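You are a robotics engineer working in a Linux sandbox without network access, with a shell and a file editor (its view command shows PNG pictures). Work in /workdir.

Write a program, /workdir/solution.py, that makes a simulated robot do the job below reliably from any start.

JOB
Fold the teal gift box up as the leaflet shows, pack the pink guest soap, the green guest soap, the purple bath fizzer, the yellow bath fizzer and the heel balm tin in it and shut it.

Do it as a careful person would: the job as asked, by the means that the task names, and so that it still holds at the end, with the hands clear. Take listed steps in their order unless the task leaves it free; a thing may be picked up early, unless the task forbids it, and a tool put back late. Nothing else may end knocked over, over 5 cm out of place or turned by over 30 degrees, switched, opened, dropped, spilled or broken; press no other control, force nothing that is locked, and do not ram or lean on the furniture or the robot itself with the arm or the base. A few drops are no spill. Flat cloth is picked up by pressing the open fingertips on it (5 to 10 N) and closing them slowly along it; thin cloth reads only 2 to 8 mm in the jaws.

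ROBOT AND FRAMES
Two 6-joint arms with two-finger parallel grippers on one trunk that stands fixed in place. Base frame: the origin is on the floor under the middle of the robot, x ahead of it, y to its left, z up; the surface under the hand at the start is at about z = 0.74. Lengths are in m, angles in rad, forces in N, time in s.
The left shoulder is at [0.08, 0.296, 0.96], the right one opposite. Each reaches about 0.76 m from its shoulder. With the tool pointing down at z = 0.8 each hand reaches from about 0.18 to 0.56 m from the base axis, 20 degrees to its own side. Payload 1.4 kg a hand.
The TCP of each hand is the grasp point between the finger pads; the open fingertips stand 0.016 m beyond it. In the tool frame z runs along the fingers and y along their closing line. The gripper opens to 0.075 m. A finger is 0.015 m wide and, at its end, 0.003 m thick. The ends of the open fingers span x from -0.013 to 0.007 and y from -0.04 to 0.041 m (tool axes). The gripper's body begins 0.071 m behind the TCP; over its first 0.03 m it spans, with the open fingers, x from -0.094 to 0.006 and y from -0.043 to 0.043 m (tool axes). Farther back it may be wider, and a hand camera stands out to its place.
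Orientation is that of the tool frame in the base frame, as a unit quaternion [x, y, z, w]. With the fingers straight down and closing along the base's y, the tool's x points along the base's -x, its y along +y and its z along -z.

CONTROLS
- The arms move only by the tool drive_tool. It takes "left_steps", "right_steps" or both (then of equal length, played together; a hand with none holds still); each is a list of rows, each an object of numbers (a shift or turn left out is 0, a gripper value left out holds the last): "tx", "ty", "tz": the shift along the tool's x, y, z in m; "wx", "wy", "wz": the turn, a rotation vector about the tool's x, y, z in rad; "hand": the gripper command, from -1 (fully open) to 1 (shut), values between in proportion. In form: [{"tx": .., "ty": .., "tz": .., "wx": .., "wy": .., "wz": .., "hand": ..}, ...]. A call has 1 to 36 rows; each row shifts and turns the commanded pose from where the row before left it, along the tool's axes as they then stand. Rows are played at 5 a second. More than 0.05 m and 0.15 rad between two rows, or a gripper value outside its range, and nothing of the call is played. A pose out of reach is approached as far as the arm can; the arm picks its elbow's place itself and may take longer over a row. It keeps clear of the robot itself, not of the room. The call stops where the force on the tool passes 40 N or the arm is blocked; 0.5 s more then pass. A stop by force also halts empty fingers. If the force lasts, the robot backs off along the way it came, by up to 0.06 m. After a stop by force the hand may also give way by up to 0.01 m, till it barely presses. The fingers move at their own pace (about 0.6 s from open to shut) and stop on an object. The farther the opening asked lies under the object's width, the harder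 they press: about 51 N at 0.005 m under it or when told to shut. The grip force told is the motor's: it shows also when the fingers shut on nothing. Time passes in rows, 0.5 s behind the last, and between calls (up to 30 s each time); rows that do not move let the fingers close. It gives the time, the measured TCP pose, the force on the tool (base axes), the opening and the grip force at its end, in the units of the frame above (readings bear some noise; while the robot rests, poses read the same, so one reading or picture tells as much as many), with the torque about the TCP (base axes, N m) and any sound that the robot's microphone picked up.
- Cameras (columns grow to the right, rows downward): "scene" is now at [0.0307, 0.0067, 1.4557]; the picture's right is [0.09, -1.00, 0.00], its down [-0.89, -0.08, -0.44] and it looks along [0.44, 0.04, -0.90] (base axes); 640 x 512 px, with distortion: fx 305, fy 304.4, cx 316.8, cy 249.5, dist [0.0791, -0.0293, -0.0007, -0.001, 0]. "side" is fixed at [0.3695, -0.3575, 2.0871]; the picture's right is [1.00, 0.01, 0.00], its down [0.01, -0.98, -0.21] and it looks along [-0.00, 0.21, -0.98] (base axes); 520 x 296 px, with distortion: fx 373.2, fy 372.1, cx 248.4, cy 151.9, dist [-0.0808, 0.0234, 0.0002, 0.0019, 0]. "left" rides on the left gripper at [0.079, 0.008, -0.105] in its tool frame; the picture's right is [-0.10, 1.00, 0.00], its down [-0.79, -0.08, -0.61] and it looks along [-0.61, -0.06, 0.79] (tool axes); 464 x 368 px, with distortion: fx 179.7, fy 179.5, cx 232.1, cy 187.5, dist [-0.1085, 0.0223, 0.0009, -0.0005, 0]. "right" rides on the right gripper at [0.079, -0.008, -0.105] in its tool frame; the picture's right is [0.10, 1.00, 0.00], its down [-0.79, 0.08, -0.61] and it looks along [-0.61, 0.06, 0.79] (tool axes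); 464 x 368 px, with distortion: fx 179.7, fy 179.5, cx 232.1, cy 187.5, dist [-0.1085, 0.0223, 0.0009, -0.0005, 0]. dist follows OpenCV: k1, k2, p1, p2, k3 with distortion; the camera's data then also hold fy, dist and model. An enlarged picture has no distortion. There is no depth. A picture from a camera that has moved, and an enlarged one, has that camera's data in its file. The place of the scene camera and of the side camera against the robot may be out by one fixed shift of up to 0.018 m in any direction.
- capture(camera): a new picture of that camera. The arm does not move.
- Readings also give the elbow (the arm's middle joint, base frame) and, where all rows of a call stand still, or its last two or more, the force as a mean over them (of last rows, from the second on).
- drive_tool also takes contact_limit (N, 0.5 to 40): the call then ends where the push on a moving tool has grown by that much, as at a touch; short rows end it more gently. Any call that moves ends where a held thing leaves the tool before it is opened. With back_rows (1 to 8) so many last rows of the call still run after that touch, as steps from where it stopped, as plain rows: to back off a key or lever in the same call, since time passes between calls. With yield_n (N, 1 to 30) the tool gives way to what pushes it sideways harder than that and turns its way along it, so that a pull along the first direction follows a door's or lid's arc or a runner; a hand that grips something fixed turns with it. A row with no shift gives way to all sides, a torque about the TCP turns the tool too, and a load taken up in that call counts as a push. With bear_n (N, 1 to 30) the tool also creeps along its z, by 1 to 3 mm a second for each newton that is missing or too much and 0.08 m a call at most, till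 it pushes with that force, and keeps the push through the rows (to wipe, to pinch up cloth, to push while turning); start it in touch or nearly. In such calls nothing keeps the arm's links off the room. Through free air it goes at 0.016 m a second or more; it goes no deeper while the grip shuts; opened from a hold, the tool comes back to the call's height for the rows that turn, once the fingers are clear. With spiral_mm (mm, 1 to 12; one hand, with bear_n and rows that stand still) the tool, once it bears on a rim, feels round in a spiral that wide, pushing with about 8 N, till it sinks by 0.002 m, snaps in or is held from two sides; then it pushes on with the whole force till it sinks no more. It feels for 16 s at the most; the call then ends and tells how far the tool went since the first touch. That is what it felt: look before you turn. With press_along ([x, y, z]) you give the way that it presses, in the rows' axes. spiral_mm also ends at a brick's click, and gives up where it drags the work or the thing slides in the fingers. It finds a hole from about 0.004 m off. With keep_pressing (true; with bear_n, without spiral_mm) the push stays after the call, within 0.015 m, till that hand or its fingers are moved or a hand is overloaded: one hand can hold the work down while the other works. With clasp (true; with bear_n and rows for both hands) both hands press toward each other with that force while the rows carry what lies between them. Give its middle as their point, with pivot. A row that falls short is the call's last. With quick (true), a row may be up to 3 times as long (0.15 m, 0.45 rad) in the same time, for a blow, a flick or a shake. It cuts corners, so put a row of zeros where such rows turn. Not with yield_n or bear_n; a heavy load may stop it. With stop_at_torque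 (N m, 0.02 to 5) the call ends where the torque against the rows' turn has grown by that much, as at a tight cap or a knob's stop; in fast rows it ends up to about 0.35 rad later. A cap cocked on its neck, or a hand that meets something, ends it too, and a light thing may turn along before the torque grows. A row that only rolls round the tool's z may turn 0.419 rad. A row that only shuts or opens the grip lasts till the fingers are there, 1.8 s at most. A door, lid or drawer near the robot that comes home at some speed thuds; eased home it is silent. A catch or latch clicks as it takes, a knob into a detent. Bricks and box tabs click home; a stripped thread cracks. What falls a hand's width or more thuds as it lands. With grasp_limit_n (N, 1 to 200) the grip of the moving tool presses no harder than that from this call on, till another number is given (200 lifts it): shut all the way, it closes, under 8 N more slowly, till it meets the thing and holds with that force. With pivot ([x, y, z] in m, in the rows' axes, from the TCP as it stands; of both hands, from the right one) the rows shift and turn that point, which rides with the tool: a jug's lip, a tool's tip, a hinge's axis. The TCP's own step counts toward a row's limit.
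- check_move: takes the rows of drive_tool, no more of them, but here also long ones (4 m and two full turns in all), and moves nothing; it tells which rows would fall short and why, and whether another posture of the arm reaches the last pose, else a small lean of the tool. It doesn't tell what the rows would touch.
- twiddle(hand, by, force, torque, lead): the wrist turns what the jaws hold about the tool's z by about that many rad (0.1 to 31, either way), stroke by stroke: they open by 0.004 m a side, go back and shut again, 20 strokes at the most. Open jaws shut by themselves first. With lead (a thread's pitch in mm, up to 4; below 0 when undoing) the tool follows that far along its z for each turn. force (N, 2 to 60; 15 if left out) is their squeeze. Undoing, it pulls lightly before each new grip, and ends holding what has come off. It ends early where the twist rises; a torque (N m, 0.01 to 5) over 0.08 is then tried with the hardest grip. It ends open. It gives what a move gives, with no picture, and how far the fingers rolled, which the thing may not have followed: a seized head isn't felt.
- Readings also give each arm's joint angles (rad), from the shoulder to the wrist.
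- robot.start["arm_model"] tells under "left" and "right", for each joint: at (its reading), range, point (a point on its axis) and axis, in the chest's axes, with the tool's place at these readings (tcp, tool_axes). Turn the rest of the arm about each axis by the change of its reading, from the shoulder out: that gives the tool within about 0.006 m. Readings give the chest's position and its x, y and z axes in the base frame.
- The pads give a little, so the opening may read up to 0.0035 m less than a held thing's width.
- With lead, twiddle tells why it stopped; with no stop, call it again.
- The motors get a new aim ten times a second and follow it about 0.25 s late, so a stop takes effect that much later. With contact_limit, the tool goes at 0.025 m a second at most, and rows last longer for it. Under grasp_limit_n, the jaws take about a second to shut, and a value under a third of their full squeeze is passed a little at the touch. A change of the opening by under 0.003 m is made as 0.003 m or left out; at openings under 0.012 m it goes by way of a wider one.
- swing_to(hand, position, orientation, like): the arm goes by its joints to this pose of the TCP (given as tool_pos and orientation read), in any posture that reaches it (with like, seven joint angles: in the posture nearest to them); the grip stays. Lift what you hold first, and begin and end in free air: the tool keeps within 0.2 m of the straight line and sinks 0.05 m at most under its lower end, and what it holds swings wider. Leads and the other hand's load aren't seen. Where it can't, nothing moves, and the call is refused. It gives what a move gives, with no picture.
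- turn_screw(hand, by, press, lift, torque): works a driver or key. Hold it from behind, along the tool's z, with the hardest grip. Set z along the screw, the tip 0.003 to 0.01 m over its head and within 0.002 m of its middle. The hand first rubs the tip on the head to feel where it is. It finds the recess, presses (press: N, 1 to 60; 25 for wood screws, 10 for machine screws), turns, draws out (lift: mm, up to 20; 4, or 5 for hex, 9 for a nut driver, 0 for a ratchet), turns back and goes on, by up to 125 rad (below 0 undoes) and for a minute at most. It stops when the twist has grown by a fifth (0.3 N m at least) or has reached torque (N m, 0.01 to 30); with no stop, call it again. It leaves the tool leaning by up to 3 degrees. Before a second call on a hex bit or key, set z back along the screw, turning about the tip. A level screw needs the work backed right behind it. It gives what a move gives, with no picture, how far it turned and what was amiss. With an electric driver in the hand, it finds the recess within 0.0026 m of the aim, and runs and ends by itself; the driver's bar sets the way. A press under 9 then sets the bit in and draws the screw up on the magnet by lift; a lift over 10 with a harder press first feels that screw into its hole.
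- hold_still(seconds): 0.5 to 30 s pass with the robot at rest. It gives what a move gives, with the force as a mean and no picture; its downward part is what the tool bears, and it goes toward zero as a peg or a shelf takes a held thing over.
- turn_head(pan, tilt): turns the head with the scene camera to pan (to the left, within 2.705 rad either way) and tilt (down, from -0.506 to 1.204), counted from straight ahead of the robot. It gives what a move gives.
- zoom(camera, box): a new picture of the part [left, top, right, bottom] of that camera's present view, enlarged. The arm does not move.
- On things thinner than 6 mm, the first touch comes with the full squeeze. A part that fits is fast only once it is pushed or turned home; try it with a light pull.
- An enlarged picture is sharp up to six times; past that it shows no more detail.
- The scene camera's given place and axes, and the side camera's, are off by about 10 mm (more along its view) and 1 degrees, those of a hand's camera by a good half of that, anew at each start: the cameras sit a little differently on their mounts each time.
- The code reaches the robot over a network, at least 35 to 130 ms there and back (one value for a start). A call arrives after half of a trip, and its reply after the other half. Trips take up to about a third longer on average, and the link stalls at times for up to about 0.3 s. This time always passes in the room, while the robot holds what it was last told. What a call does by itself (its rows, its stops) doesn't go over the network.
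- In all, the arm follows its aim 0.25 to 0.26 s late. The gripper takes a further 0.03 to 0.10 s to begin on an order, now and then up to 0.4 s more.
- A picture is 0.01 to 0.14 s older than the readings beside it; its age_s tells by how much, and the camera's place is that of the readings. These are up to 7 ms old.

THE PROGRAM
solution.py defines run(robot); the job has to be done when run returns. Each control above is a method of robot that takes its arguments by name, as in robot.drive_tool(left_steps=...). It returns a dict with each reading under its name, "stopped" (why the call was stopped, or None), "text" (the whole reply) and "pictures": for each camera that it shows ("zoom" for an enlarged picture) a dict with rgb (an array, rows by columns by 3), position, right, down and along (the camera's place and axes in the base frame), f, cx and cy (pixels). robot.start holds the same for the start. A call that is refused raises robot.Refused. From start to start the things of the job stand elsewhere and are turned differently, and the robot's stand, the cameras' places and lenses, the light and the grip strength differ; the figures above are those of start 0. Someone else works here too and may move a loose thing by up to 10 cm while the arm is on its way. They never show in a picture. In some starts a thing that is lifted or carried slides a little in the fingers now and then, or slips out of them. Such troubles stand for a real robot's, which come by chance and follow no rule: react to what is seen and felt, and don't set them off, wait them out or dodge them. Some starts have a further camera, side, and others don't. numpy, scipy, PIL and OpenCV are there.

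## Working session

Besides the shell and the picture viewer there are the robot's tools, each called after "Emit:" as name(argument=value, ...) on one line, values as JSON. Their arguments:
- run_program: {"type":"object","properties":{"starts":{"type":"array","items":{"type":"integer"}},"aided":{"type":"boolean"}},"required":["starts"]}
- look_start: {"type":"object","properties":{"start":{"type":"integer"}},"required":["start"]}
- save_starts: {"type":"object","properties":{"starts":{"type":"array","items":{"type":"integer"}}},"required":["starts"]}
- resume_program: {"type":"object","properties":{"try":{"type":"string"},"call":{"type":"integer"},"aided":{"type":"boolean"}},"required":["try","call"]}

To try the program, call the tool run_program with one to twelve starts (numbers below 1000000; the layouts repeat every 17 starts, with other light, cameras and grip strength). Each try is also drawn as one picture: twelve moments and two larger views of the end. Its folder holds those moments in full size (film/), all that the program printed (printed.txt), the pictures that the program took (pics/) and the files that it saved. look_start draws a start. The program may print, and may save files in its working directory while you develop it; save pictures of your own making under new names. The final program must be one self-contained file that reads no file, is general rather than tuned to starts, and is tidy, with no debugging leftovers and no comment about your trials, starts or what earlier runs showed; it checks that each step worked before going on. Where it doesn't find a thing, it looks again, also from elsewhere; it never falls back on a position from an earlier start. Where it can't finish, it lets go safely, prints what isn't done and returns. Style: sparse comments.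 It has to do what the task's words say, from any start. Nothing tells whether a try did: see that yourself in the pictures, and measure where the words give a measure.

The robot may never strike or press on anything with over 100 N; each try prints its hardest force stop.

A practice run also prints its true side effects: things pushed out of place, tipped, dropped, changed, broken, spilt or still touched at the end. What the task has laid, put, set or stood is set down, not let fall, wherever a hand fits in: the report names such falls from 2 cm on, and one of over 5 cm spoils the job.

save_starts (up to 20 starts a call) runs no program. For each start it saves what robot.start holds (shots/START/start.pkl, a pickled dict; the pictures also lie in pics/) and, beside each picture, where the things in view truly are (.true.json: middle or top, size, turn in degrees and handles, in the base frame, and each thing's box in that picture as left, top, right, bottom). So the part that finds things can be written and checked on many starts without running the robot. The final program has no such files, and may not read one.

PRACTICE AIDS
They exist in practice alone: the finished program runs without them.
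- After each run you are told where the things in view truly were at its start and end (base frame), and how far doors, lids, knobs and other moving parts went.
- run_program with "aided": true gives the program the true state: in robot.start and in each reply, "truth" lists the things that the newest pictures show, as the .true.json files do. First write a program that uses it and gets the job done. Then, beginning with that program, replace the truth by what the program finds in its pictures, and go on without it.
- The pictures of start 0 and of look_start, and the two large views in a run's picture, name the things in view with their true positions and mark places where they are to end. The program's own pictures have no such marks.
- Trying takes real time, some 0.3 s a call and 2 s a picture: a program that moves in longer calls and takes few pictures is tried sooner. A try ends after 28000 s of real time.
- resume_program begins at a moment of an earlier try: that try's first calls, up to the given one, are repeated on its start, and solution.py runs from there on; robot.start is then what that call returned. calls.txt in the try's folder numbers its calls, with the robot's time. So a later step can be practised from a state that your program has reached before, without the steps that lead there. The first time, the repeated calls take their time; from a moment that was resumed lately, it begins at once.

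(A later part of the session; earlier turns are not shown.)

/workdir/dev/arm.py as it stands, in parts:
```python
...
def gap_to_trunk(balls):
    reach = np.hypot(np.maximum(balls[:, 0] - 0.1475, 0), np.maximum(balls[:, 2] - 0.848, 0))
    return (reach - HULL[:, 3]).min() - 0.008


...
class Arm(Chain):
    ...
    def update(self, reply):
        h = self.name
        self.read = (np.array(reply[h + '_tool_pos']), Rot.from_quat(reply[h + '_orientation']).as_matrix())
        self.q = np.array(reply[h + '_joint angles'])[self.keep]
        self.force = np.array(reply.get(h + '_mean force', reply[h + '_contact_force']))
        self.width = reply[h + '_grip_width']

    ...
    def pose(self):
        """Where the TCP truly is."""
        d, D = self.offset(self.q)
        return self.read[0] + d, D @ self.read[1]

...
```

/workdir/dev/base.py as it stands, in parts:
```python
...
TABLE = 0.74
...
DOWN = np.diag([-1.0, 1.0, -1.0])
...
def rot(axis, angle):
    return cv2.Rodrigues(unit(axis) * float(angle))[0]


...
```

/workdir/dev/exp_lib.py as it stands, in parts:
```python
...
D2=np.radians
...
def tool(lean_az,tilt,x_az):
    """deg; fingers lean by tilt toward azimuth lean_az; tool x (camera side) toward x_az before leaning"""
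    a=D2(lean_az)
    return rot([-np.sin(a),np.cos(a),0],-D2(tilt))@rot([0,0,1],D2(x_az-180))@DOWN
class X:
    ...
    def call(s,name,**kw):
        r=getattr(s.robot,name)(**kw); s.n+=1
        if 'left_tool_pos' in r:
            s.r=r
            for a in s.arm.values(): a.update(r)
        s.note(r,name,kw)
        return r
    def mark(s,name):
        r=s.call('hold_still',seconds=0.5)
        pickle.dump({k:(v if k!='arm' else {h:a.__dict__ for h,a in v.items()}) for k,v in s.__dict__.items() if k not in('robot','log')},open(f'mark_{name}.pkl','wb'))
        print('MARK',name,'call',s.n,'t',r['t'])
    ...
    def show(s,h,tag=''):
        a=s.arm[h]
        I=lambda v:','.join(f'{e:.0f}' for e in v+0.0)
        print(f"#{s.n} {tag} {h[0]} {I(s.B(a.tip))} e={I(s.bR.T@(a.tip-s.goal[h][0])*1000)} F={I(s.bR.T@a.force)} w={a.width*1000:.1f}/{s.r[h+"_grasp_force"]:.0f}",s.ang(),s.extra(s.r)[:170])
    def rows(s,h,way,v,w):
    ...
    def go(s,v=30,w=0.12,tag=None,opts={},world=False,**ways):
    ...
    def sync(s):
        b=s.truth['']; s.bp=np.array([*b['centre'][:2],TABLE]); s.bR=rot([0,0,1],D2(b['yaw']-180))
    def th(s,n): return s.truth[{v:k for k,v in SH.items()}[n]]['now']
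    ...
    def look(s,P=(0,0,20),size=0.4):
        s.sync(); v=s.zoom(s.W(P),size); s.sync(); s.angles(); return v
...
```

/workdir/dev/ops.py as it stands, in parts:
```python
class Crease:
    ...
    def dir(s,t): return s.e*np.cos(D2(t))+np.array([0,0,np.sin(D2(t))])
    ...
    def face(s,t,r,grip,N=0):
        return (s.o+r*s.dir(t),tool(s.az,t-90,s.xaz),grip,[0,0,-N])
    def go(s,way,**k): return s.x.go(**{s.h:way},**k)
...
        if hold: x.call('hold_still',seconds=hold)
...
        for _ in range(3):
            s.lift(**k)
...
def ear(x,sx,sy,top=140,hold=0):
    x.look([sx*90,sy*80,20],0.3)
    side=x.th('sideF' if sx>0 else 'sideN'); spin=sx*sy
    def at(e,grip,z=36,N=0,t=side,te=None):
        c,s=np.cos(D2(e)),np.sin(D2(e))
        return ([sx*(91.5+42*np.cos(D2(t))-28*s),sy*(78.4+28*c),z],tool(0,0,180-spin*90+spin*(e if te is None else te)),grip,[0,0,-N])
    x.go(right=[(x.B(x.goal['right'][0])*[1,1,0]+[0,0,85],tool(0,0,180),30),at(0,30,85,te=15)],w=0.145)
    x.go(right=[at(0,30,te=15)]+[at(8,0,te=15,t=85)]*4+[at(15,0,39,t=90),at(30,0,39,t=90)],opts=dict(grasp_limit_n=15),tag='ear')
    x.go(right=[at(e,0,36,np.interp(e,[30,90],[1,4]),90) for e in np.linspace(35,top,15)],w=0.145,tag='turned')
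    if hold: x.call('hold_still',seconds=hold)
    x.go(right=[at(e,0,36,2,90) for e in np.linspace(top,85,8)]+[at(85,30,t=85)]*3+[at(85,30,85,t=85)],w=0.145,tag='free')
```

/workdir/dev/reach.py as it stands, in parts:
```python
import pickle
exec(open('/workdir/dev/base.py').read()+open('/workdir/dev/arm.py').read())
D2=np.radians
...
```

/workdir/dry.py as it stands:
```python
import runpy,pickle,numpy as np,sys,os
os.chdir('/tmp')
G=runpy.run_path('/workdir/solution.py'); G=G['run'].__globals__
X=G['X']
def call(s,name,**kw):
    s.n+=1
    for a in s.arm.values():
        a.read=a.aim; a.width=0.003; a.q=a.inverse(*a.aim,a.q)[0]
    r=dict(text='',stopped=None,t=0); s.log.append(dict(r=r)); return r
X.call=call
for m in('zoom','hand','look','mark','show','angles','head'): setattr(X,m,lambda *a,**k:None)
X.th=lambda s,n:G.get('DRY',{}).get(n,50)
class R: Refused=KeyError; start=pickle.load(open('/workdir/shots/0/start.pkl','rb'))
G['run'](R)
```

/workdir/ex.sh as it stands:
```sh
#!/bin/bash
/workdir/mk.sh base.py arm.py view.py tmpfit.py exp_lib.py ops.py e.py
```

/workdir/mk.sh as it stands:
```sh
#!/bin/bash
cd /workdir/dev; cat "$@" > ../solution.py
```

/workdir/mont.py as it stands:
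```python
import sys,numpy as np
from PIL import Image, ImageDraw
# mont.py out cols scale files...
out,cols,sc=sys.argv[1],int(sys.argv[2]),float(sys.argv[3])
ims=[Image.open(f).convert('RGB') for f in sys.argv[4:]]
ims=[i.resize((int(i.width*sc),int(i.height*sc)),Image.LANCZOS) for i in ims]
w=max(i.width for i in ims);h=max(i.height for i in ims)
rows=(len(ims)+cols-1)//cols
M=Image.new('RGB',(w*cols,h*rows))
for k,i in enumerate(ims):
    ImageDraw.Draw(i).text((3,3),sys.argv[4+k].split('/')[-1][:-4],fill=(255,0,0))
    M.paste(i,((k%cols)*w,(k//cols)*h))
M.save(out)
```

```bash
cd /workdir
python - <<'EOF'
s=open('dev/ops.py').read()
a=s.index("    def lift("); b=s.index("def ear(")
s=s[:a]+'''    def lift(s,top=45,N=14,a=14,end=2):
        x=s.x; x.sync(); w=s.L+a+4; at=s.at
        s.go([at(-3,w,w,0,a,80),at(-3,w,w,0,a,12)],w=0.145,opts=dict(grasp_limit_n=200))
        s.go([at(-3,w,w,0,a)]+[at(-3,w,w,N,a,mid=0.6)]*2+[at(-3,w-8,w-8,N,a-2,mid=0.6)]*3,v=5,tag='pinch')
        s.go([at(p,u,u,N,max(1,u-s.L+2)) for p,u in zip(np.linspace(5,top,6),np.linspace(w-11,s.L-end,6))],w=0.145,tag='lift')
        s.go([at(top,s.L,None,0,2,2)]+[at(top,s.L,s.L+10,0,2,4)]*2+[at(top,s.L,s.L+10,0,2,25),at(10,s.L+10,s.L+10,0,4,30)],w=0.145,tag='free')
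    def fork(s,top=136,hold=0,lim=15):
        x=s.x; x.sync(); t0=x.th(s.nm); h0=s.L*np.sin(D2(t0))-3
        def at(t,phi,h,slack=0,up=0):
            R=tool(s.az,phi,s.xaz); d=D2(t-phi); w=h/np.tan(d)+3/np.sin(d)
            return (s.o+s.L*s.dir(t)+(h-up)*R[:,2]+(1.5-w/2)*s.dir(phi),R,w+slack)
        s.go([at(t0,0,h0,14,35),at(t0,0,h0,14,6),at(t0,0,h0,14)])
        r=s.L-max(h0,20)
        s.go([at(t0,0,h0)]*2+[at(t,0,np.interp(t,[55,75],[h0,s.L-r])) for t in np.linspace(t0,75,12)],tag='fork')
        s.go([s.face(88,r,0)]*3+[s.face(t,r,0,2) for t in np.linspace(95,top,7)],w=0.145,opts=dict(grasp_limit_n=lim),tag='over')
        if hold: x.call('hold_still',seconds=hold)
        s.go([s.face(t,r,0,1) for t in np.linspace(top,85,8)]+[s.face(85,r,30)]*3+[s.face(85,r+50,30)],w=0.145,tag='done')
    def fold(s,hold=0,**k):
        s.x.look(s.o,0.3)
        for _ in range(3):
            s.lift(**k)
            if s.x.th(s.nm)>15: break
        s.fork(hold=hold)
'''+s[b:]
open('dev/ops.py','w').write(s)
s=open('dev/exp_lib.py').read()
s=s.replace('w={a.width*1000:.1f}"','w={a.width*1000:.1f}/{s.r[h+"_grasp_force"]:.0f}"')
open('dev/exp_lib.py','w').write(s)
EOF
cat > dev/e.py <<'EOF'
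RESUME='006_start0/mark_cal.pkl'
DRY=dict(sideF=23,sideN=23,wingF=23,wingN=23,flap=23)
def main(x):
    x.go(world=True,left=[([0.3,0.25,0.9],DOWN)])
    Crease(x,'sideF',(91.5,-20),0,51.4,270).fold(hold=30)
    Crease(x,'sideN',(-91.5,-40),180,51.4,270).fold(N=8)
    x.mark('sides'); DRY.update(sideF=75,sideN=75)
    ear(x,1,1); ear(x,-1,1,hold=30); ear(x,1,-1); ear(x,-1,-1)
    x.go(right=[([0,-200,100],tool(0,0,180))]); x.look([0,0,0],0.4)
    x.mark('ears')
EOF
./ex.sh; python dry.py
```

```text
(no output)
```

Emit:
resume_program(try="006_start0", call=34, aided=true)

```text
start 0: the program crashed; ended at 89 s after 14 calls; force stops 0; side effects: none; picture: runs/024_start0/film.png
truly, at the start (base frame, m): teal gift box middle [0.372, -0.137, 0.741], turned 171.0 degrees; pink guest soap middle [0.31, 0.22, 0.753], turned -87.0 degrees; teal gift box inside top [0.372, -0.139, 0.743], turned 171.0 degrees; green guest soap middle [0.392, 0.138, 0.753], turned -87.0 degrees; purple bath fizzer middle [0.31, 0.138, 0.753], turned -90.0 degrees; yellow bath fizzer middle [0.392, 0.22, 0.753], turned -90.0 degrees; heel balm tin middle [0.472, 0.18, 0.753], turned -90.0 degrees; teal gift box front wall middle [0.389, -0.031, 0.741], turned to -0.0 degrees (shut 90.0, open 0.0); teal gift box right side middle [0.256, -0.118, 0.741], turned to 0.0 degrees (shut 90.0, open 0.0); teal gift box right front ear middle [0.273, -0.012, 0.741], turned to -0.0 degrees (shut 90.0, open 0.0); teal gift box wall top middle [0.393, -0.003, 0.741], turned to -0.0 degrees (shut 90.0, open 0.0); teal gift box inner wall middle [0.398, 0.026, 0.741], turned to -0.0 degrees (shut 90.0, open 0.0); teal gift box back wall middle [0.355, -0.243, 0.741],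 turned to -0.0 degrees (shut 90.0, open 0.0); teal gift box right back ear middle [0.239, -0.224, 0.741], turned to 0.0 degrees (shut 90.0, open 0.0); teal gift box left side middle [0.488, -0.156, 0.741], turned to 0.0 degrees (shut 90.0, open 0.0); teal gift box left front ear middle [0.504, -0.049, 0.741], turned to -0.0 degrees (shut 90.0, open 0.0)
truly, at the end (base frame, m): teal gift box middle [0.372, -0.137, 0.742], turned 171.0 degrees; pink guest soap middle [0.31, 0.22, 0.753], turned -87.0 degrees; teal gift box inside top [0.371, -0.138, 0.743], turned 171.0 degrees; green guest soap middle [0.392, 0.138, 0.753], turned -87.0 degrees; purple bath fizzer middle [0.31, 0.138, 0.753], turned -90.0 degrees; yellow bath fizzer middle [0.392, 0.22, 0.753], turned -90.0 degrees; heel balm tin middle [0.472, 0.18, 0.753], turned -90.0 degrees; teal gift box left side middle [0.487, -0.155, 0.742], turned to 0.0 degrees (shut 90.0, open 0.0); teal gift box left back ear middle [0.471, -0.26, 0.742], turned to 0.0 degrees (shut 90.0, open 0.0); teal gift box left front ear middle [0.504, -0.049, 0.742], turned to 0.0 degrees (shut 90.0, open 0.0); teal gift box back wall middle [0.355, -0.243, 0.742], turned to 0.0 degrees (shut 90.0, open 0.0); teal gift box front wall middle [0.388, -0.031, 0.742], turned to 0.0 degrees (shut 90.0, open 0.0); teal gift box wall top middle [0.393, -0.002, 0.742], turned to -0.0 degrees (shut 90.0, open 0.0); soap tray middle [0.39, 0.18, 0.745], turned -90.0 degrees; teal gift box left lid wing middle [0.444, -0.363, 0.742], turned to 0.0 degrees (shut 90.0, open 0.0); teal gift box inner wall middle [0.397, 0.026, 0.742], turned to -0.0 degrees (shut 90.0, open 0.0)
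truly, parts that move: teal gift box front wall turns from 90 (shut) to 0 (open) degrees: -0 at the start, -0 to 0.2 on the way, 0 at the end; teal gift box right side turns from 90 (shut) to 0 (open) degrees: 0 at the start, 0 to 0 on the way, 0 at the end; teal gift box right front ear turns from 90 (shut) to 0 (open) degrees: -0 at the start, -0 to -0 on the way, -0 at the end; teal gift box wall top turns from 90 (shut) to 0 (open) degrees: -0 at the start, -0 to -0 on the way, -0 at the end; teal gift box inner wall turns from 90 (shut) to 0 (open) degrees: -0 at the start, -0 to -0 on the way, -0 at the end; teal gift box back wall turns from 90 (shut) to 0 (open) degrees: -0 at the start, -0 to -0 on the way, 0 at the end; teal gift box right back ear turns from 90 (shut) to 0 (open) degrees: 0 at the start, 0 to 0 on the way, 0 at the end; teal gift box left side turns from 90 (shut) to 0 (open) degrees: 0 at the start, 0 to 0.3 on the way, 0 at the end
       [372 -137 -9 t0] 
#38 pinch r 111,-20,1 e=1,-0,-1 F=4,2,12 w=62.8/6 [373 -137 -9 t0]  
#39 lift r 101,-21,20 e=-7,-1,-3 F=-6,1,19 w=50.4/0 [370 -136 -9 t0]  
#40 free r 113,-19,41 e=1,1,2 F=-5,-2,1 w=61.0/0 [372 -137 -9 t0]  
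#42 pinch r 112,-18,1 e=2,2,-2 F=3,2,13 w=62.3/3 [373 -137 -9 t0]  
#43 lift r 101,-18,20 e=-7,2,-3 F=-3,1,15 w=50.6/0 [371 -136 -9 t0]  
#44 free r 113,-20,41 e=0,0,2 F=-3,-2,1 w=61.4/0 [372 -137 -9 t0]  
#46 pinch r 111,-19,1 e=1,1,-2 F=3,2,12 w=62.6/7 [373 -137 -9 t0]  
#47 lift r 100,-19,20 e=-8,1,-3 F=-5,2,18 w=50.8/0 [371 -136 -9 t0]  
#48 free r 113,-19,42 e=1,1,2 F=-0,1,-0 w=61.2/0 [372 -137 -9 t0]  
solution.py:448: RuntimeWarning: divide by zero encountered in scalar divide
  R=tool(s.az,phi,s.xaz); d=D2(t-phi); w=h/np.tan(d)+3/np.sin(d)
solution.py:448: RuntimeWarning: invalid value encountered in scalar add
  R=tool(s.az,phi,s.xaz); d=D2(t-phi); w=h/np.tan(d)+3/np.sin(d)
Traceback (most recent call last):
  File "solution.py", line 425, in run
    try: main(x)
         ~~~~^^^
  File "solution.py", line 477, in main
    Crease(x,'sideF',(91.5,-20),0,51.4,270).fold(hold=30)
    ~~~~~~~~~~~~~~~~~~~~~~~~~~~~~~~~~~~~~~~~~~~~^^^^^^^^^
  File "solution.py", line 461, in fold
    s.fork(hold=hold)
    ~~~~~~^^^^^^^^^^^
  File "solution.py", line 450, in fork
    s.go([at(t0,0,h0,14,35),at(t0,0,h0,14,6),at(t0,0,h0,14)])
    ~~~~^^^^^^^^^^^^^^^^^^^^^^^^^^^^^^^^^^^^^^^^^^^^^^^^^^^^^
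  File "solution.py", line 438, in go
    def go(s,way,**k): return s.x.go(**{s.h:way},**k)
                              ~~~~~~^^^^^^^^^^^^^^^^^
  File "solution.py", line 345, in go
    aims={h:s.rows(h,way,v/1000,w) for h,way in ways.items()}
            ~~~~~~^^^^^^^^^^^^^^^^
  File "solution.py", line 329, in rows
    n=max(1,int(np.ceil(max(np.linalg.norm(P-p)/v,np.linalg.norm(rv)/w,np.linalg.norm(F-f)/3)-1e-6)))
            ~~~^^^^^^^^^^^^^^^^^^^^^^^^^^^^^^^^^^^^^^^^^^^^^^^^^^^^^^^^^^^^^^^^^^^^^^^^^^^^^^^^^^^^^
ValueError: cannot convert float NaN to integer
```

```bash
cd /workdir; head -12 runs/024_start0/printed.txt
```

```text
       [372 -137 -9 t0] 
#38 pinch r 111,-20,1 e=1,-0,-1 F=4,2,12 w=62.8/6 [373 -137 -9 t0]  
#39 lift r 101,-21,20 e=-7,-1,-3 F=-6,1,19 w=50.4/0 [370 -136 -9 t0]  
#40 free r 113,-19,41 e=1,1,2 F=-5,-2,1 w=61.0/0 [372 -137 -9 t0]  
#42 pinch r 112,-18,1 e=2,2,-2 F=3,2,13 w=62.3/3 [373 -137 -9 t0]  
#43 lift r 101,-18,20 e=-7,2,-3 F=-3,1,15 w=50.6/0 [371 -136 -9 t0]  
#44 free r 113,-20,41 e=0,0,2 F=-3,-2,1 w=61.4/0 [372 -137 -9 t0]  
#46 pinch r 111,-19,1 e=1,1,-2 F=3,2,12 w=62.6/7 [373 -137 -9 t0]  
#47 lift r 100,-19,20 e=-8,1,-3 F=-5,2,18 w=50.8/0 [371 -136 -9 t0]  
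#48 free r 113,-19,42 e=1,1,2 F=-0,1,-0 w=61.2/0 [372 -137 -9 t0]  
solution.py:448: RuntimeWarning: divide by zero encountered in scalar divide
  R=tool(s.az,phi,s.xaz); d=D2(t-phi); w=h/np.tan(d)+3/np.sin(d)
```

```bash
cd /workdir; cat > dev/e.py <<'EOF'
RESUME='006_start0/mark_cal.pkl'
def trial(c,lim,N,a,stops,step,p0=-3):
    x=c.x; x.look(c.o,0.3); w=c.L+a+5; at=c.at; A=x.arm['right']
    c.go([at(p0,w,w,0,a,70),at(p0,w,w,0,a,12)],w=0.145)
    c.go([at(p0,w,w,0,a)]+[at(p0,w,w,N,a,mid=0.6)]*2,v=5)
    c.go([at(p0,w-5,0,N,a,mid=0.6)]*8,opts=dict(grasp_limit_n=lim),tag=f'{c.nm} lim{lim} N{N} a{a}')
    out=[]; p=p0
    for q in stops:
        w=A.width*1000
        c.go([at(u,w,0,N,max(1,w+2-c.L)) for u in np.linspace(p,q,int(np.ceil((q-p)/step))+1)[1:]]); p=q
        R=x.bR.T@A.pose[1]
        out.append(f"{np.degrees(np.arcsin(R[:,2]@c.e)):.0f}>{x.th(c.nm):.0f} w{A.width*1000:.1f}/{x.r['right_grasp_force']:.0f}")
        if A.width*1000<c.L-8 and not DRY: break
    print(' | '.join(out))
    c.go([at(p,c.L,None,0,2,2)]+[at(p,c.L,c.L+12,0,2,4)]*3+[at(p,c.L,c.L+12,0,2,25),at(0,c.L+10,c.L+10,0,4,70)],w=0.145,tag='free')
DRY={}
def main(x):
    x.go(world=True,left=[([0.3,0.25,0.9],DOWN)])
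    S=(3,8,15,25,35,45)
    trial(Crease(x,'sideF',(91.5,-20),0,51.4,270),8,20,8,S,3)
    trial(Crease(x,'sideN',(-91.5,-40),180,51.4,270),14,22,8,S,3)
    trial(Crease(x,'wingN',(-87.3,-225),180,42.9,270),10,20,8,(45,),3)
    trial(Crease(x,'wingF',(87.3,-225),0,42.9,270),5,14,8,S,3)
    trial(Crease(x,'flap',(0,-285.5),270,45.5,180),10,20,6,(45,),2)
    x.mark('a')
EOF
./ex.sh; python dry.py | grep '!!'
```

```text
  !! 46 gap right -0.007 trunk [-107. -225.    3.]
  !! 47 gap right -0.005 trunk [-105. -225.    3.]
```

Emit:
resume_program(try="006_start0", call=34, aided=true)

```text
start 0: the program ran to its end; ended at 85 s after 15 calls; force stops 0; side effects: gift box is still touched; picture: runs/025_start0/film.png
truly, at the start (base frame, m): teal gift box middle [0.372, -0.137, 0.741], turned 171.0 degrees; pink guest soap middle [0.31, 0.22, 0.753], turned -87.0 degrees; teal gift box inside top [0.372, -0.139, 0.743], turned 171.0 degrees; green guest soap middle [0.392, 0.138, 0.753], turned -87.0 degrees; purple bath fizzer middle [0.31, 0.138, 0.753], turned -90.0 degrees; yellow bath fizzer middle [0.392, 0.22, 0.753], turned -90.0 degrees; heel balm tin middle [0.472, 0.18, 0.753], turned -90.0 degrees; teal gift box front wall middle [0.389, -0.031, 0.741], turned to -0.0 degrees (shut 90.0, open 0.0); teal gift box right side middle [0.256, -0.118, 0.741], turned to 0.0 degrees (shut 90.0, open 0.0); teal gift box right front ear middle [0.273, -0.012, 0.741], turned to -0.0 degrees (shut 90.0, open 0.0); teal gift box wall top middle [0.393, -0.003, 0.741], turned to -0.0 degrees (shut 90.0, open 0.0); teal gift box inner wall middle [0.398, 0.026, 0.741], turned to -0.0 degrees (shut 90.0, open 0.0); teal gift box back wall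 middle [0.355, -0.243, 0.741], turned to -0.0 degrees (shut 90.0, open 0.0); teal gift box right back ear middle [0.239, -0.224, 0.741], turned to 0.0 degrees (shut 90.0, open 0.0); teal gift box left side middle [0.488, -0.156, 0.741], turned to 0.0 degrees (shut 90.0, open 0.0); teal gift box left front ear middle [0.504, -0.049, 0.741], turned to -0.0 degrees (shut 90.0, open 0.0)
truly, at the end (base frame, m): teal gift box middle [0.37, -0.137, 0.741], turned 171.0 degrees; pink guest soap middle [0.31, 0.22, 0.753], turned -87.0 degrees; teal gift box inside top [0.37, -0.138, 0.743], turned 171.0 degrees; green guest soap middle [0.392, 0.138, 0.753], turned -87.0 degrees; purple bath fizzer middle [0.31, 0.138, 0.753], turned -90.0 degrees; yellow bath fizzer middle [0.392, 0.22, 0.753], turned -90.0 degrees; heel balm tin middle [0.472, 0.18, 0.753], turned -90.0 degrees; teal gift box right side middle [0.254, -0.118, 0.741], turned to 0.0 degrees (shut 90.0, open 0.0); teal gift box right back ear middle [0.238, -0.224, 0.742], turned to 0.0 degrees (shut 90.0, open 0.0); teal gift box back wall middle [0.353, -0.243, 0.741], turned to 0.0 degrees (shut 90.0, open 0.0); teal gift box right front ear middle [0.271, -0.012, 0.742], turned to 0.0 degrees (shut 90.0, open 0.0); teal gift box right lid wing middle [0.231, -0.33, 0.741], turned to -0.0 degrees (shut 90.0, open 0.0); teal gift box front wall middle [0.387, -0.031, 0.742], turned to 0.0 degrees (shut 90.0, open 0.0); soap tray middle [0.39, 0.18, 0.745], turned -90.0 degrees; teal gift box wall top middle [0.391, -0.002, 0.742], turned to -0.0 degrees (shut 90.0, open 0.0); teal gift box lid middle [0.337, -0.343, 0.742], turned to -0.0 degrees (shut 90.0, open 0.0)
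truly, parts that move: teal gift box front wall turns from 90 (shut) to 0 (open) degrees: -0 at the start, -0 to -0 on the way, 0 at the end; teal gift box right side turns from 90 (shut) to 0 (open) degrees: 0 at the start, 0 to 0 on the way, 0 at the end; teal gift box right front ear turns from 90 (shut) to 0 (open) degrees: -0 at the start, -0 to -0 on the way, 0 at the end; teal gift box wall top turns from 90 (shut) to 0 (open) degrees: -0 at the start, -0 to -0 on the way, -0 at the end; teal gift box inner wall turns from 90 (shut) to 0 (open) degrees: -0 at the start, -0 to -0 on the way, -0 at the end; teal gift box back wall turns from 90 (shut) to 0 (open) degrees: -0 at the start, -0 to -0 on the way, 0 at the end; teal gift box right back ear turns from 90 (shut) to 0 (open) degrees: 0 at the start, 0 to 0 on the way, 0 at the end; teal gift box left side turns from 90 (shut) to 0 (open) degrees: 0 at the start, 0 to 42.5 on the way, 20.2 at the end
       [372 -137 -9 t0] 
#39 sideF lim8 N20 a8 r 113,-20,-0 e=-1,0,-3 F=4,2,18 w=56.8/11 [372 -137 -9 t0]  
3>7 w56.6/10 | 7>12 w56.4/8 | 15>20 w55.9/6 | 24>32 w54.7/8 | 35>42 w52.9/5 | 44>20 w43.0/0
#46 free r 118,-20,75 e=-0,0,1 F=-4,-2,-0 w=63.0/0 [370 -137 -9 t0] sideF=20 
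       [370 -137 -9 t0] sideF=20
#49 None r -120,-37,2 e=-4,3,-0 F=-0,0,16 w=62.8/0 [370 -137 -9 t0]  right hand out of reach, approached as far as the arm can: row 10 (row 10: the arm would meet the robot's body; short by 0.004 m and 0.017 rad)
ABORT
```

```bash
cd /workdir
python - <<'EOF'
s=open('dev/ops.py').read()
a=s.index("    def lift("); b=s.index("    def fork(")
s=s[:a]+'''    def lift(s,top=32,N=14,a=8,lim=7):
        x=s.x; x.sync(); w=s.L+a+5; at=s.at
        s.go([at(-3,w,w,0,a,80),at(-3,w,w,0,a,12)],w=0.145)
        s.go([at(-3,w,w,0,a)]+[at(-3,w,w,N,a,mid=0.6)]*2,v=5)
        s.go([at(-3,w-5,0,N,a,mid=0.6)]*8,opts=dict(grasp_limit_n=lim))
        s.go([at(p,w-7,0,N,a) for p in np.linspace(0,top,12)],tag='lift')
        s.go([at(top,w-7,None,0,a,2)]+[at(top,w-7,w+2,0,a,4)]*3+[at(top,w-7,w+2,0,a,25)],w=0.145)
'''+s[b:]
open('dev/ops.py','w').write(s)
s=open('dev/arm.py').read()
s=s.replace(".min() - 0.008",".min() - 0.014")
open('dev/arm.py','w').write(s)
EOF
cat > dev/e.py <<'EOF'
RESUME='006_start0/mark_cal.pkl'
DRY=dict(sideF=19,sideN=19,wingF=19,wingN=19,flap=19)
def shift(x,P,R,to,yaw,N=8):
    x.go(right=[(np.add(P,[0,0,75]),R,60),(np.add(P,[0,0,8]),R,60)])
    x.go(right=[(P,R,60),(P,R,60,[0,0,-N])],v=5)
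    x.bp=np.array([*to,TABLE]); x.bR=rot([0,0,1],D2(yaw))
    x.go(right=[(P,R,60,[0,0,-N])]*2+[(P,R,60,[0,0,-N*k]) for k in(0.75,0.5,0.25,0)],v=8,w=0.04)
    x.go(right=[(np.add(P,[0,0,75]),R,60)],tag='shifted'); x.sync()
def main(x):
    x.go(world=True,left=[([0.3,0.25,0.9],DOWN)])
    shift(x,[0,-60,4],tool(0,0,180),(0.405,-0.22),0)
    Crease(x,'sideF',(91.5,-20),0,51.4,270).fold(hold=30)
    Crease(x,'sideN',(-91.5,-40),180,51.4,270).fold()
    x.mark('sides'); DRY.update(sideF=75,sideN=75)
    ear(x,1,1); ear(x,-1,1,hold=30); ear(x,1,-1); ear(x,-1,-1)
    x.go(right=[([0,-200,100],tool(0,0,180))]); x.look([0,0,0],0.4)
    x.mark('ears')
EOF
./ex.sh; sed -i "s/^class R:/X.sync=lambda s:None\nclass R:/" dry.py; python dry.py
```

```text
(no output)
```

Emit:
resume_program(try="006_start0", call=34, aided=true)

```text
start 0: the program ran to its end; ended at 103 s after 20 calls; force stops 1, the hardest at 40 N; side effects: none; picture: runs/026_start0/film.png
truly, at the start (base frame, m): teal gift box middle [0.372, -0.137, 0.741], turned 171.0 degrees; pink guest soap middle [0.31, 0.22, 0.753], turned -87.0 degrees; teal gift box inside top [0.372, -0.139, 0.743], turned 171.0 degrees; green guest soap middle [0.392, 0.138, 0.753], turned -87.0 degrees; purple bath fizzer middle [0.31, 0.138, 0.753], turned -90.0 degrees; yellow bath fizzer middle [0.392, 0.22, 0.753], turned -90.0 degrees; heel balm tin middle [0.472, 0.18, 0.753], turned -90.0 degrees; teal gift box front wall middle [0.389, -0.031, 0.741], turned to -0.0 degrees (shut 90.0, open 0.0); teal gift box right side middle [0.256, -0.118, 0.741], turned to 0.0 degrees (shut 90.0, open 0.0); teal gift box right front ear middle [0.273, -0.012, 0.741], turned to -0.0 degrees (shut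 90.0, open 0.0); teal gift box wall top middle [0.393, -0.003, 0.741], turned to -0.0 degrees (shut 90.0, open 0.0); teal gift box inner wall middle [0.398, 0.026, 0.741], turned to -0.0 degrees (shut 90.0, open 0.0); teal gift box back wall middle [0.355, -0.243, 0.741], turned to -0.0 degrees (shut 90.0, open 0.0); teal gift box right back ear middle [0.239, -0.224, 0.741], turned to 0.0 degrees (shut 90.0, open 0.0); teal gift box left side middle [0.488, -0.156, 0.741], turned to 0.0 degrees (shut 90.0, open 0.0); teal gift box left front ear middle [0.504, -0.049, 0.741], turned to -0.0 degrees (shut 90.0, open 0.0)
truly, at the end (base frame, m): teal gift box middle [0.39, -0.194, 0.741], turned 172.0 degrees; pink guest soap middle [0.31, 0.22, 0.753], turned -87.0 degrees; teal gift box inside top [0.39, -0.195, 0.743], turned 172.0 degrees; green guest soap middle [0.392, 0.138, 0.753], turned -87.0 degrees; purple bath fizzer middle [0.31, 0.138, 0.753], turned -90.0 degrees; yellow bath fizzer middle [0.392, 0.22, 0.753], turned -90.0 degrees; heel balm tin middle [0.472, 0.18, 0.753], turned -90.0 degrees; teal gift box left side middle [0.505, -0.209, 0.749], turned to 16.0 degrees (shut 90.0, open 0.0); teal gift box left back ear middle [0.491, -0.315, 0.749], turned to 0.0 degrees (shut 90.0, open 0.0); teal gift box left front ear middle [0.519, -0.102, 0.749], turned to 0.0 degrees (shut 90.0, open 0.0); teal gift box back wall middle [0.376, -0.3, 0.742], turned to 0.0 degrees (shut 90.0, open 0.0); teal gift box front wall middle [0.404, -0.087, 0.742], turned to 0.0 degrees (shut 90.0, open 0.0); teal gift box wall top middle [0.408, -0.059, 0.742], turned to -0.0 degrees (shut 90.0, open 0.0); teal gift box left lid wing middle [0.468, -0.418,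 0.742], turned to 0.0 degrees (shut 90.0, open 0.0); soap tray middle [0.39, 0.18, 0.745], turned -90.0 degrees; teal gift box inner wall middle [0.412, -0.031, 0.742], turned to -0.0 degrees (shut 90.0, open 0.0)
truly, parts that move: teal gift box front wall turns from 90 (shut) to 0 (open) degrees: -0 at the start, -0 to -0 on the way, 0 at the end; teal gift box right side turns from 90 (shut) to 0 (open) degrees: 0 at the start, 0 to 0 on the way, 0 at the end; teal gift box right front ear turns from 90 (shut) to 0 (open) degrees: -0 at the start, -0 to -0 on the way, -0 at the end; teal gift box wall top turns from 90 (shut) to 0 (open) degrees: -0 at the start, -0 to -0 on the way, -0 at the end; teal gift box inner wall turns from 90 (shut) to 0 (open) degrees: -0 at the start, -0 to -0 on the way, -0 at the end; teal gift box back wall turns from 90 (shut) to 0 (open) degrees: -0 at the start, -0 to -0 on the way, 0 at the end; teal gift box right back ear turns from 90 (shut) to 0 (open) degrees: 0 at the start, 0 to 0 on the way, 0 at the end; teal gift box left side turns from 90 (shut) to 0 (open) degrees: 0 at the start, 0 to 16 on the way, 16 at the end
#39 shifted r -2,-58,76 e=-2,2,-3 F=0,0,-1 w=60.5/0 [395 -195 -8 t0]  
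       [395 -195 -8 t0] 
#44 lift r 99,-19,11 e=-9,1,-10 F=0,-0,12 w=32.2/0 [397 -195 -8 t0] sideF=4 
#49 lift r 101,-18,12 e=-6,2,-9 F=-2,-1,10 w=37.0/0 [395 -194 -8 t0] sideF=12 
#54 lift r 116,-17,19 e=8,3,-1 F=-1,-1,-1 w=47.6/0 [390 -194 -8 t0] sideF=16 stops so far: 1, the hardest at 40 N | stopped in row 12 (right hand): the force on the tool passed its limit at 40 N (the readings are from after the stop); the commande
ABORT
```

```bash
cd /workdir; head -c -1500 runs/026_start0/printed.txt
```

```text
(no output)
```

```bash
cd /workdir; cat > lg.py <<'EOF'
import pickle,sys,numpy as np,glob
np.set_printoptions(suppress=True,precision=2,linewidth=200)
L=pickle.load(open(glob.glob(f'runs/{sys.argv[1]}*/log.pkl')[0],'rb'))
for e in L:
    r=e['r']
    if int(sys.argv[2])<=e['n']<=int(sys.argv[3]) and 'right_grip_width' in r:
        h=sys.argv[4] if len(sys.argv)>4 else 'right'
        p,R=e['pose'][h]; w=r[h+'_grip_width']
        print(e['n'],w,r[h+'_grasp_force'],'z',[round(float((p+R@[0,s*w/2,0.016])[2]*1000-740),1) for s in(-1,1)],'pitch',round(float(np.degrees(R[2,0])),1),r[h+'_contact_force'],r[h+'_torque'],np.array(r[h+'_joint angles']))
EOF
python lg.py 026 42 54; python lg.py 025 38 41; python mont.py pics/m.png 2 1 $(ls runs/026_start0/film/* | tail -4)
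```

```text
42 0.0644 0.0 z [-1.3, 2.1] pitch -0.1 [0.5, 0.5, 12.7] [0.02, -0.33, -0.05] [ 0.26  0.98  0.    1.29  0.86  1.56 -1.19]
43 0.057 9.0 z [-0.6, 2.1] pitch -0.4 [3.4, 0.9, 12.9] [0.03, 0.42, -0.12] [ 0.26  0.96  0.    1.31  0.84  1.56 -1.19]
44 0.0322 0.1 z [19.2, 2.7] pitch -0.4 [0.2, -0.2, 12.0] [0.02, 0.17, 0.06] [ 0.38  0.61  0.    2.14 -0.15  1.83 -1.12]
45 0.066 0.1 z [58.5, 23.3] pitch 0.1 [-0.9, -0.8, -1.5] [0.04, -0.04, 0.09] [ 0.4   0.5   0.    2.17 -0.09  1.85 -1.12]
46 0.066 0.0 z [16.2, 19.1] pitch 0.2 [-6.0, -1.6, 0.8] [-0.01, -0.07, -0.01] [ 0.26  0.95  0.    1.26  0.9   1.57 -1.19]
47 0.066 0.1 z [-1.3, 2.1] pitch 0.0 [-0.5, 1.4, 12.8] [0.08, -0.34, 0.06] [ 0.26  0.99  0.    1.27  0.87  1.56 -1.18]
48 0.0584 6.5 z [-0.8, 2.1] pitch -0.1 [3.0, 0.3, 12.4] [0.01, 0.5, -0.13] [ 0.26  0.98  0.    1.29  0.86  1.56 -1.19]
49 0.037 0.0 z [21.5, 2.4] pitch -0.7 [-1.6, -0.6, 10.5] [-0.07, 0.08, 0.01] [ 0.38  0.61  0.    2.13 -0.15  1.83 -1.13]
50 0.0669 0.1 z [56.4, 20.9] pitch 0.3 [0.9, -0.8, -3.4] [0.06, -0.08, 0.01] [ 0.4   0.51  0.    2.16 -0.09  1.85 -1.12]
51 0.0628 0.1 z [16.9, 19.5] pitch 0.2 [0.2, -0.2, 1.7] [0.0, 0.08, -0.05] [ 0.26  0.94  0.    1.28  0.9   1.57 -1.19]
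52 0.0628 0.1 z [-1.2, 2.3] pitch 0.1 [-1.5, -0.9, 12.8] [0.1, -0.32, 0.01] [ 0.27  0.98  0.    1.29  0.86  1.56 -1.18]
53 0.0561 8.8 z [-0.5, 2.0] pitch -0.0 [1.9, 0.1, 12.2] [0.0, 0.37, -0.07] [ 0.27  0.96  0.    1.31  0.84  1.57 -1.18]
54 0.0476 0.1 z [29.9, 8.3] pitch -0.4 [-0.7, -0.5, -0.8] [-0.02, -0.05, -0.03] [ 0.36  0.63  0.    2.    0.02  1.79 -1.13]
38 0.0646 0.1 z [-2.4, 0.9] pitch 0.0 [1.1, 0.1, 17.4] [0.07, 0.01, -0.03] [ 0.39  0.96  0.    1.33  0.84  1.56 -1.04]
39 0.0568 10.7 z [-1.9, 1.0] pitch -0.2 [3.5, 2.1, 17.7] [0.01, 0.6, -0.11] [ 0.39  0.95  0.    1.34  0.83  1.55 -1.04]
40 0.0566 9.9 z [4.2, 1.5] pitch -0.5 [4.0, 2.2, 18.8] [0.0, 0.75, -0.05] [ 0.41  0.86  0.    1.5   0.67  1.6  -1.02]
41 0.0564 8.2 z [8.4, 1.3] pitch -0.5 [3.8, 0.6, 16.7] [0.02, 0.72, -0.04] [ 0.43  0.81  0.    1.61  0.56  1.64 -1.  ]
```

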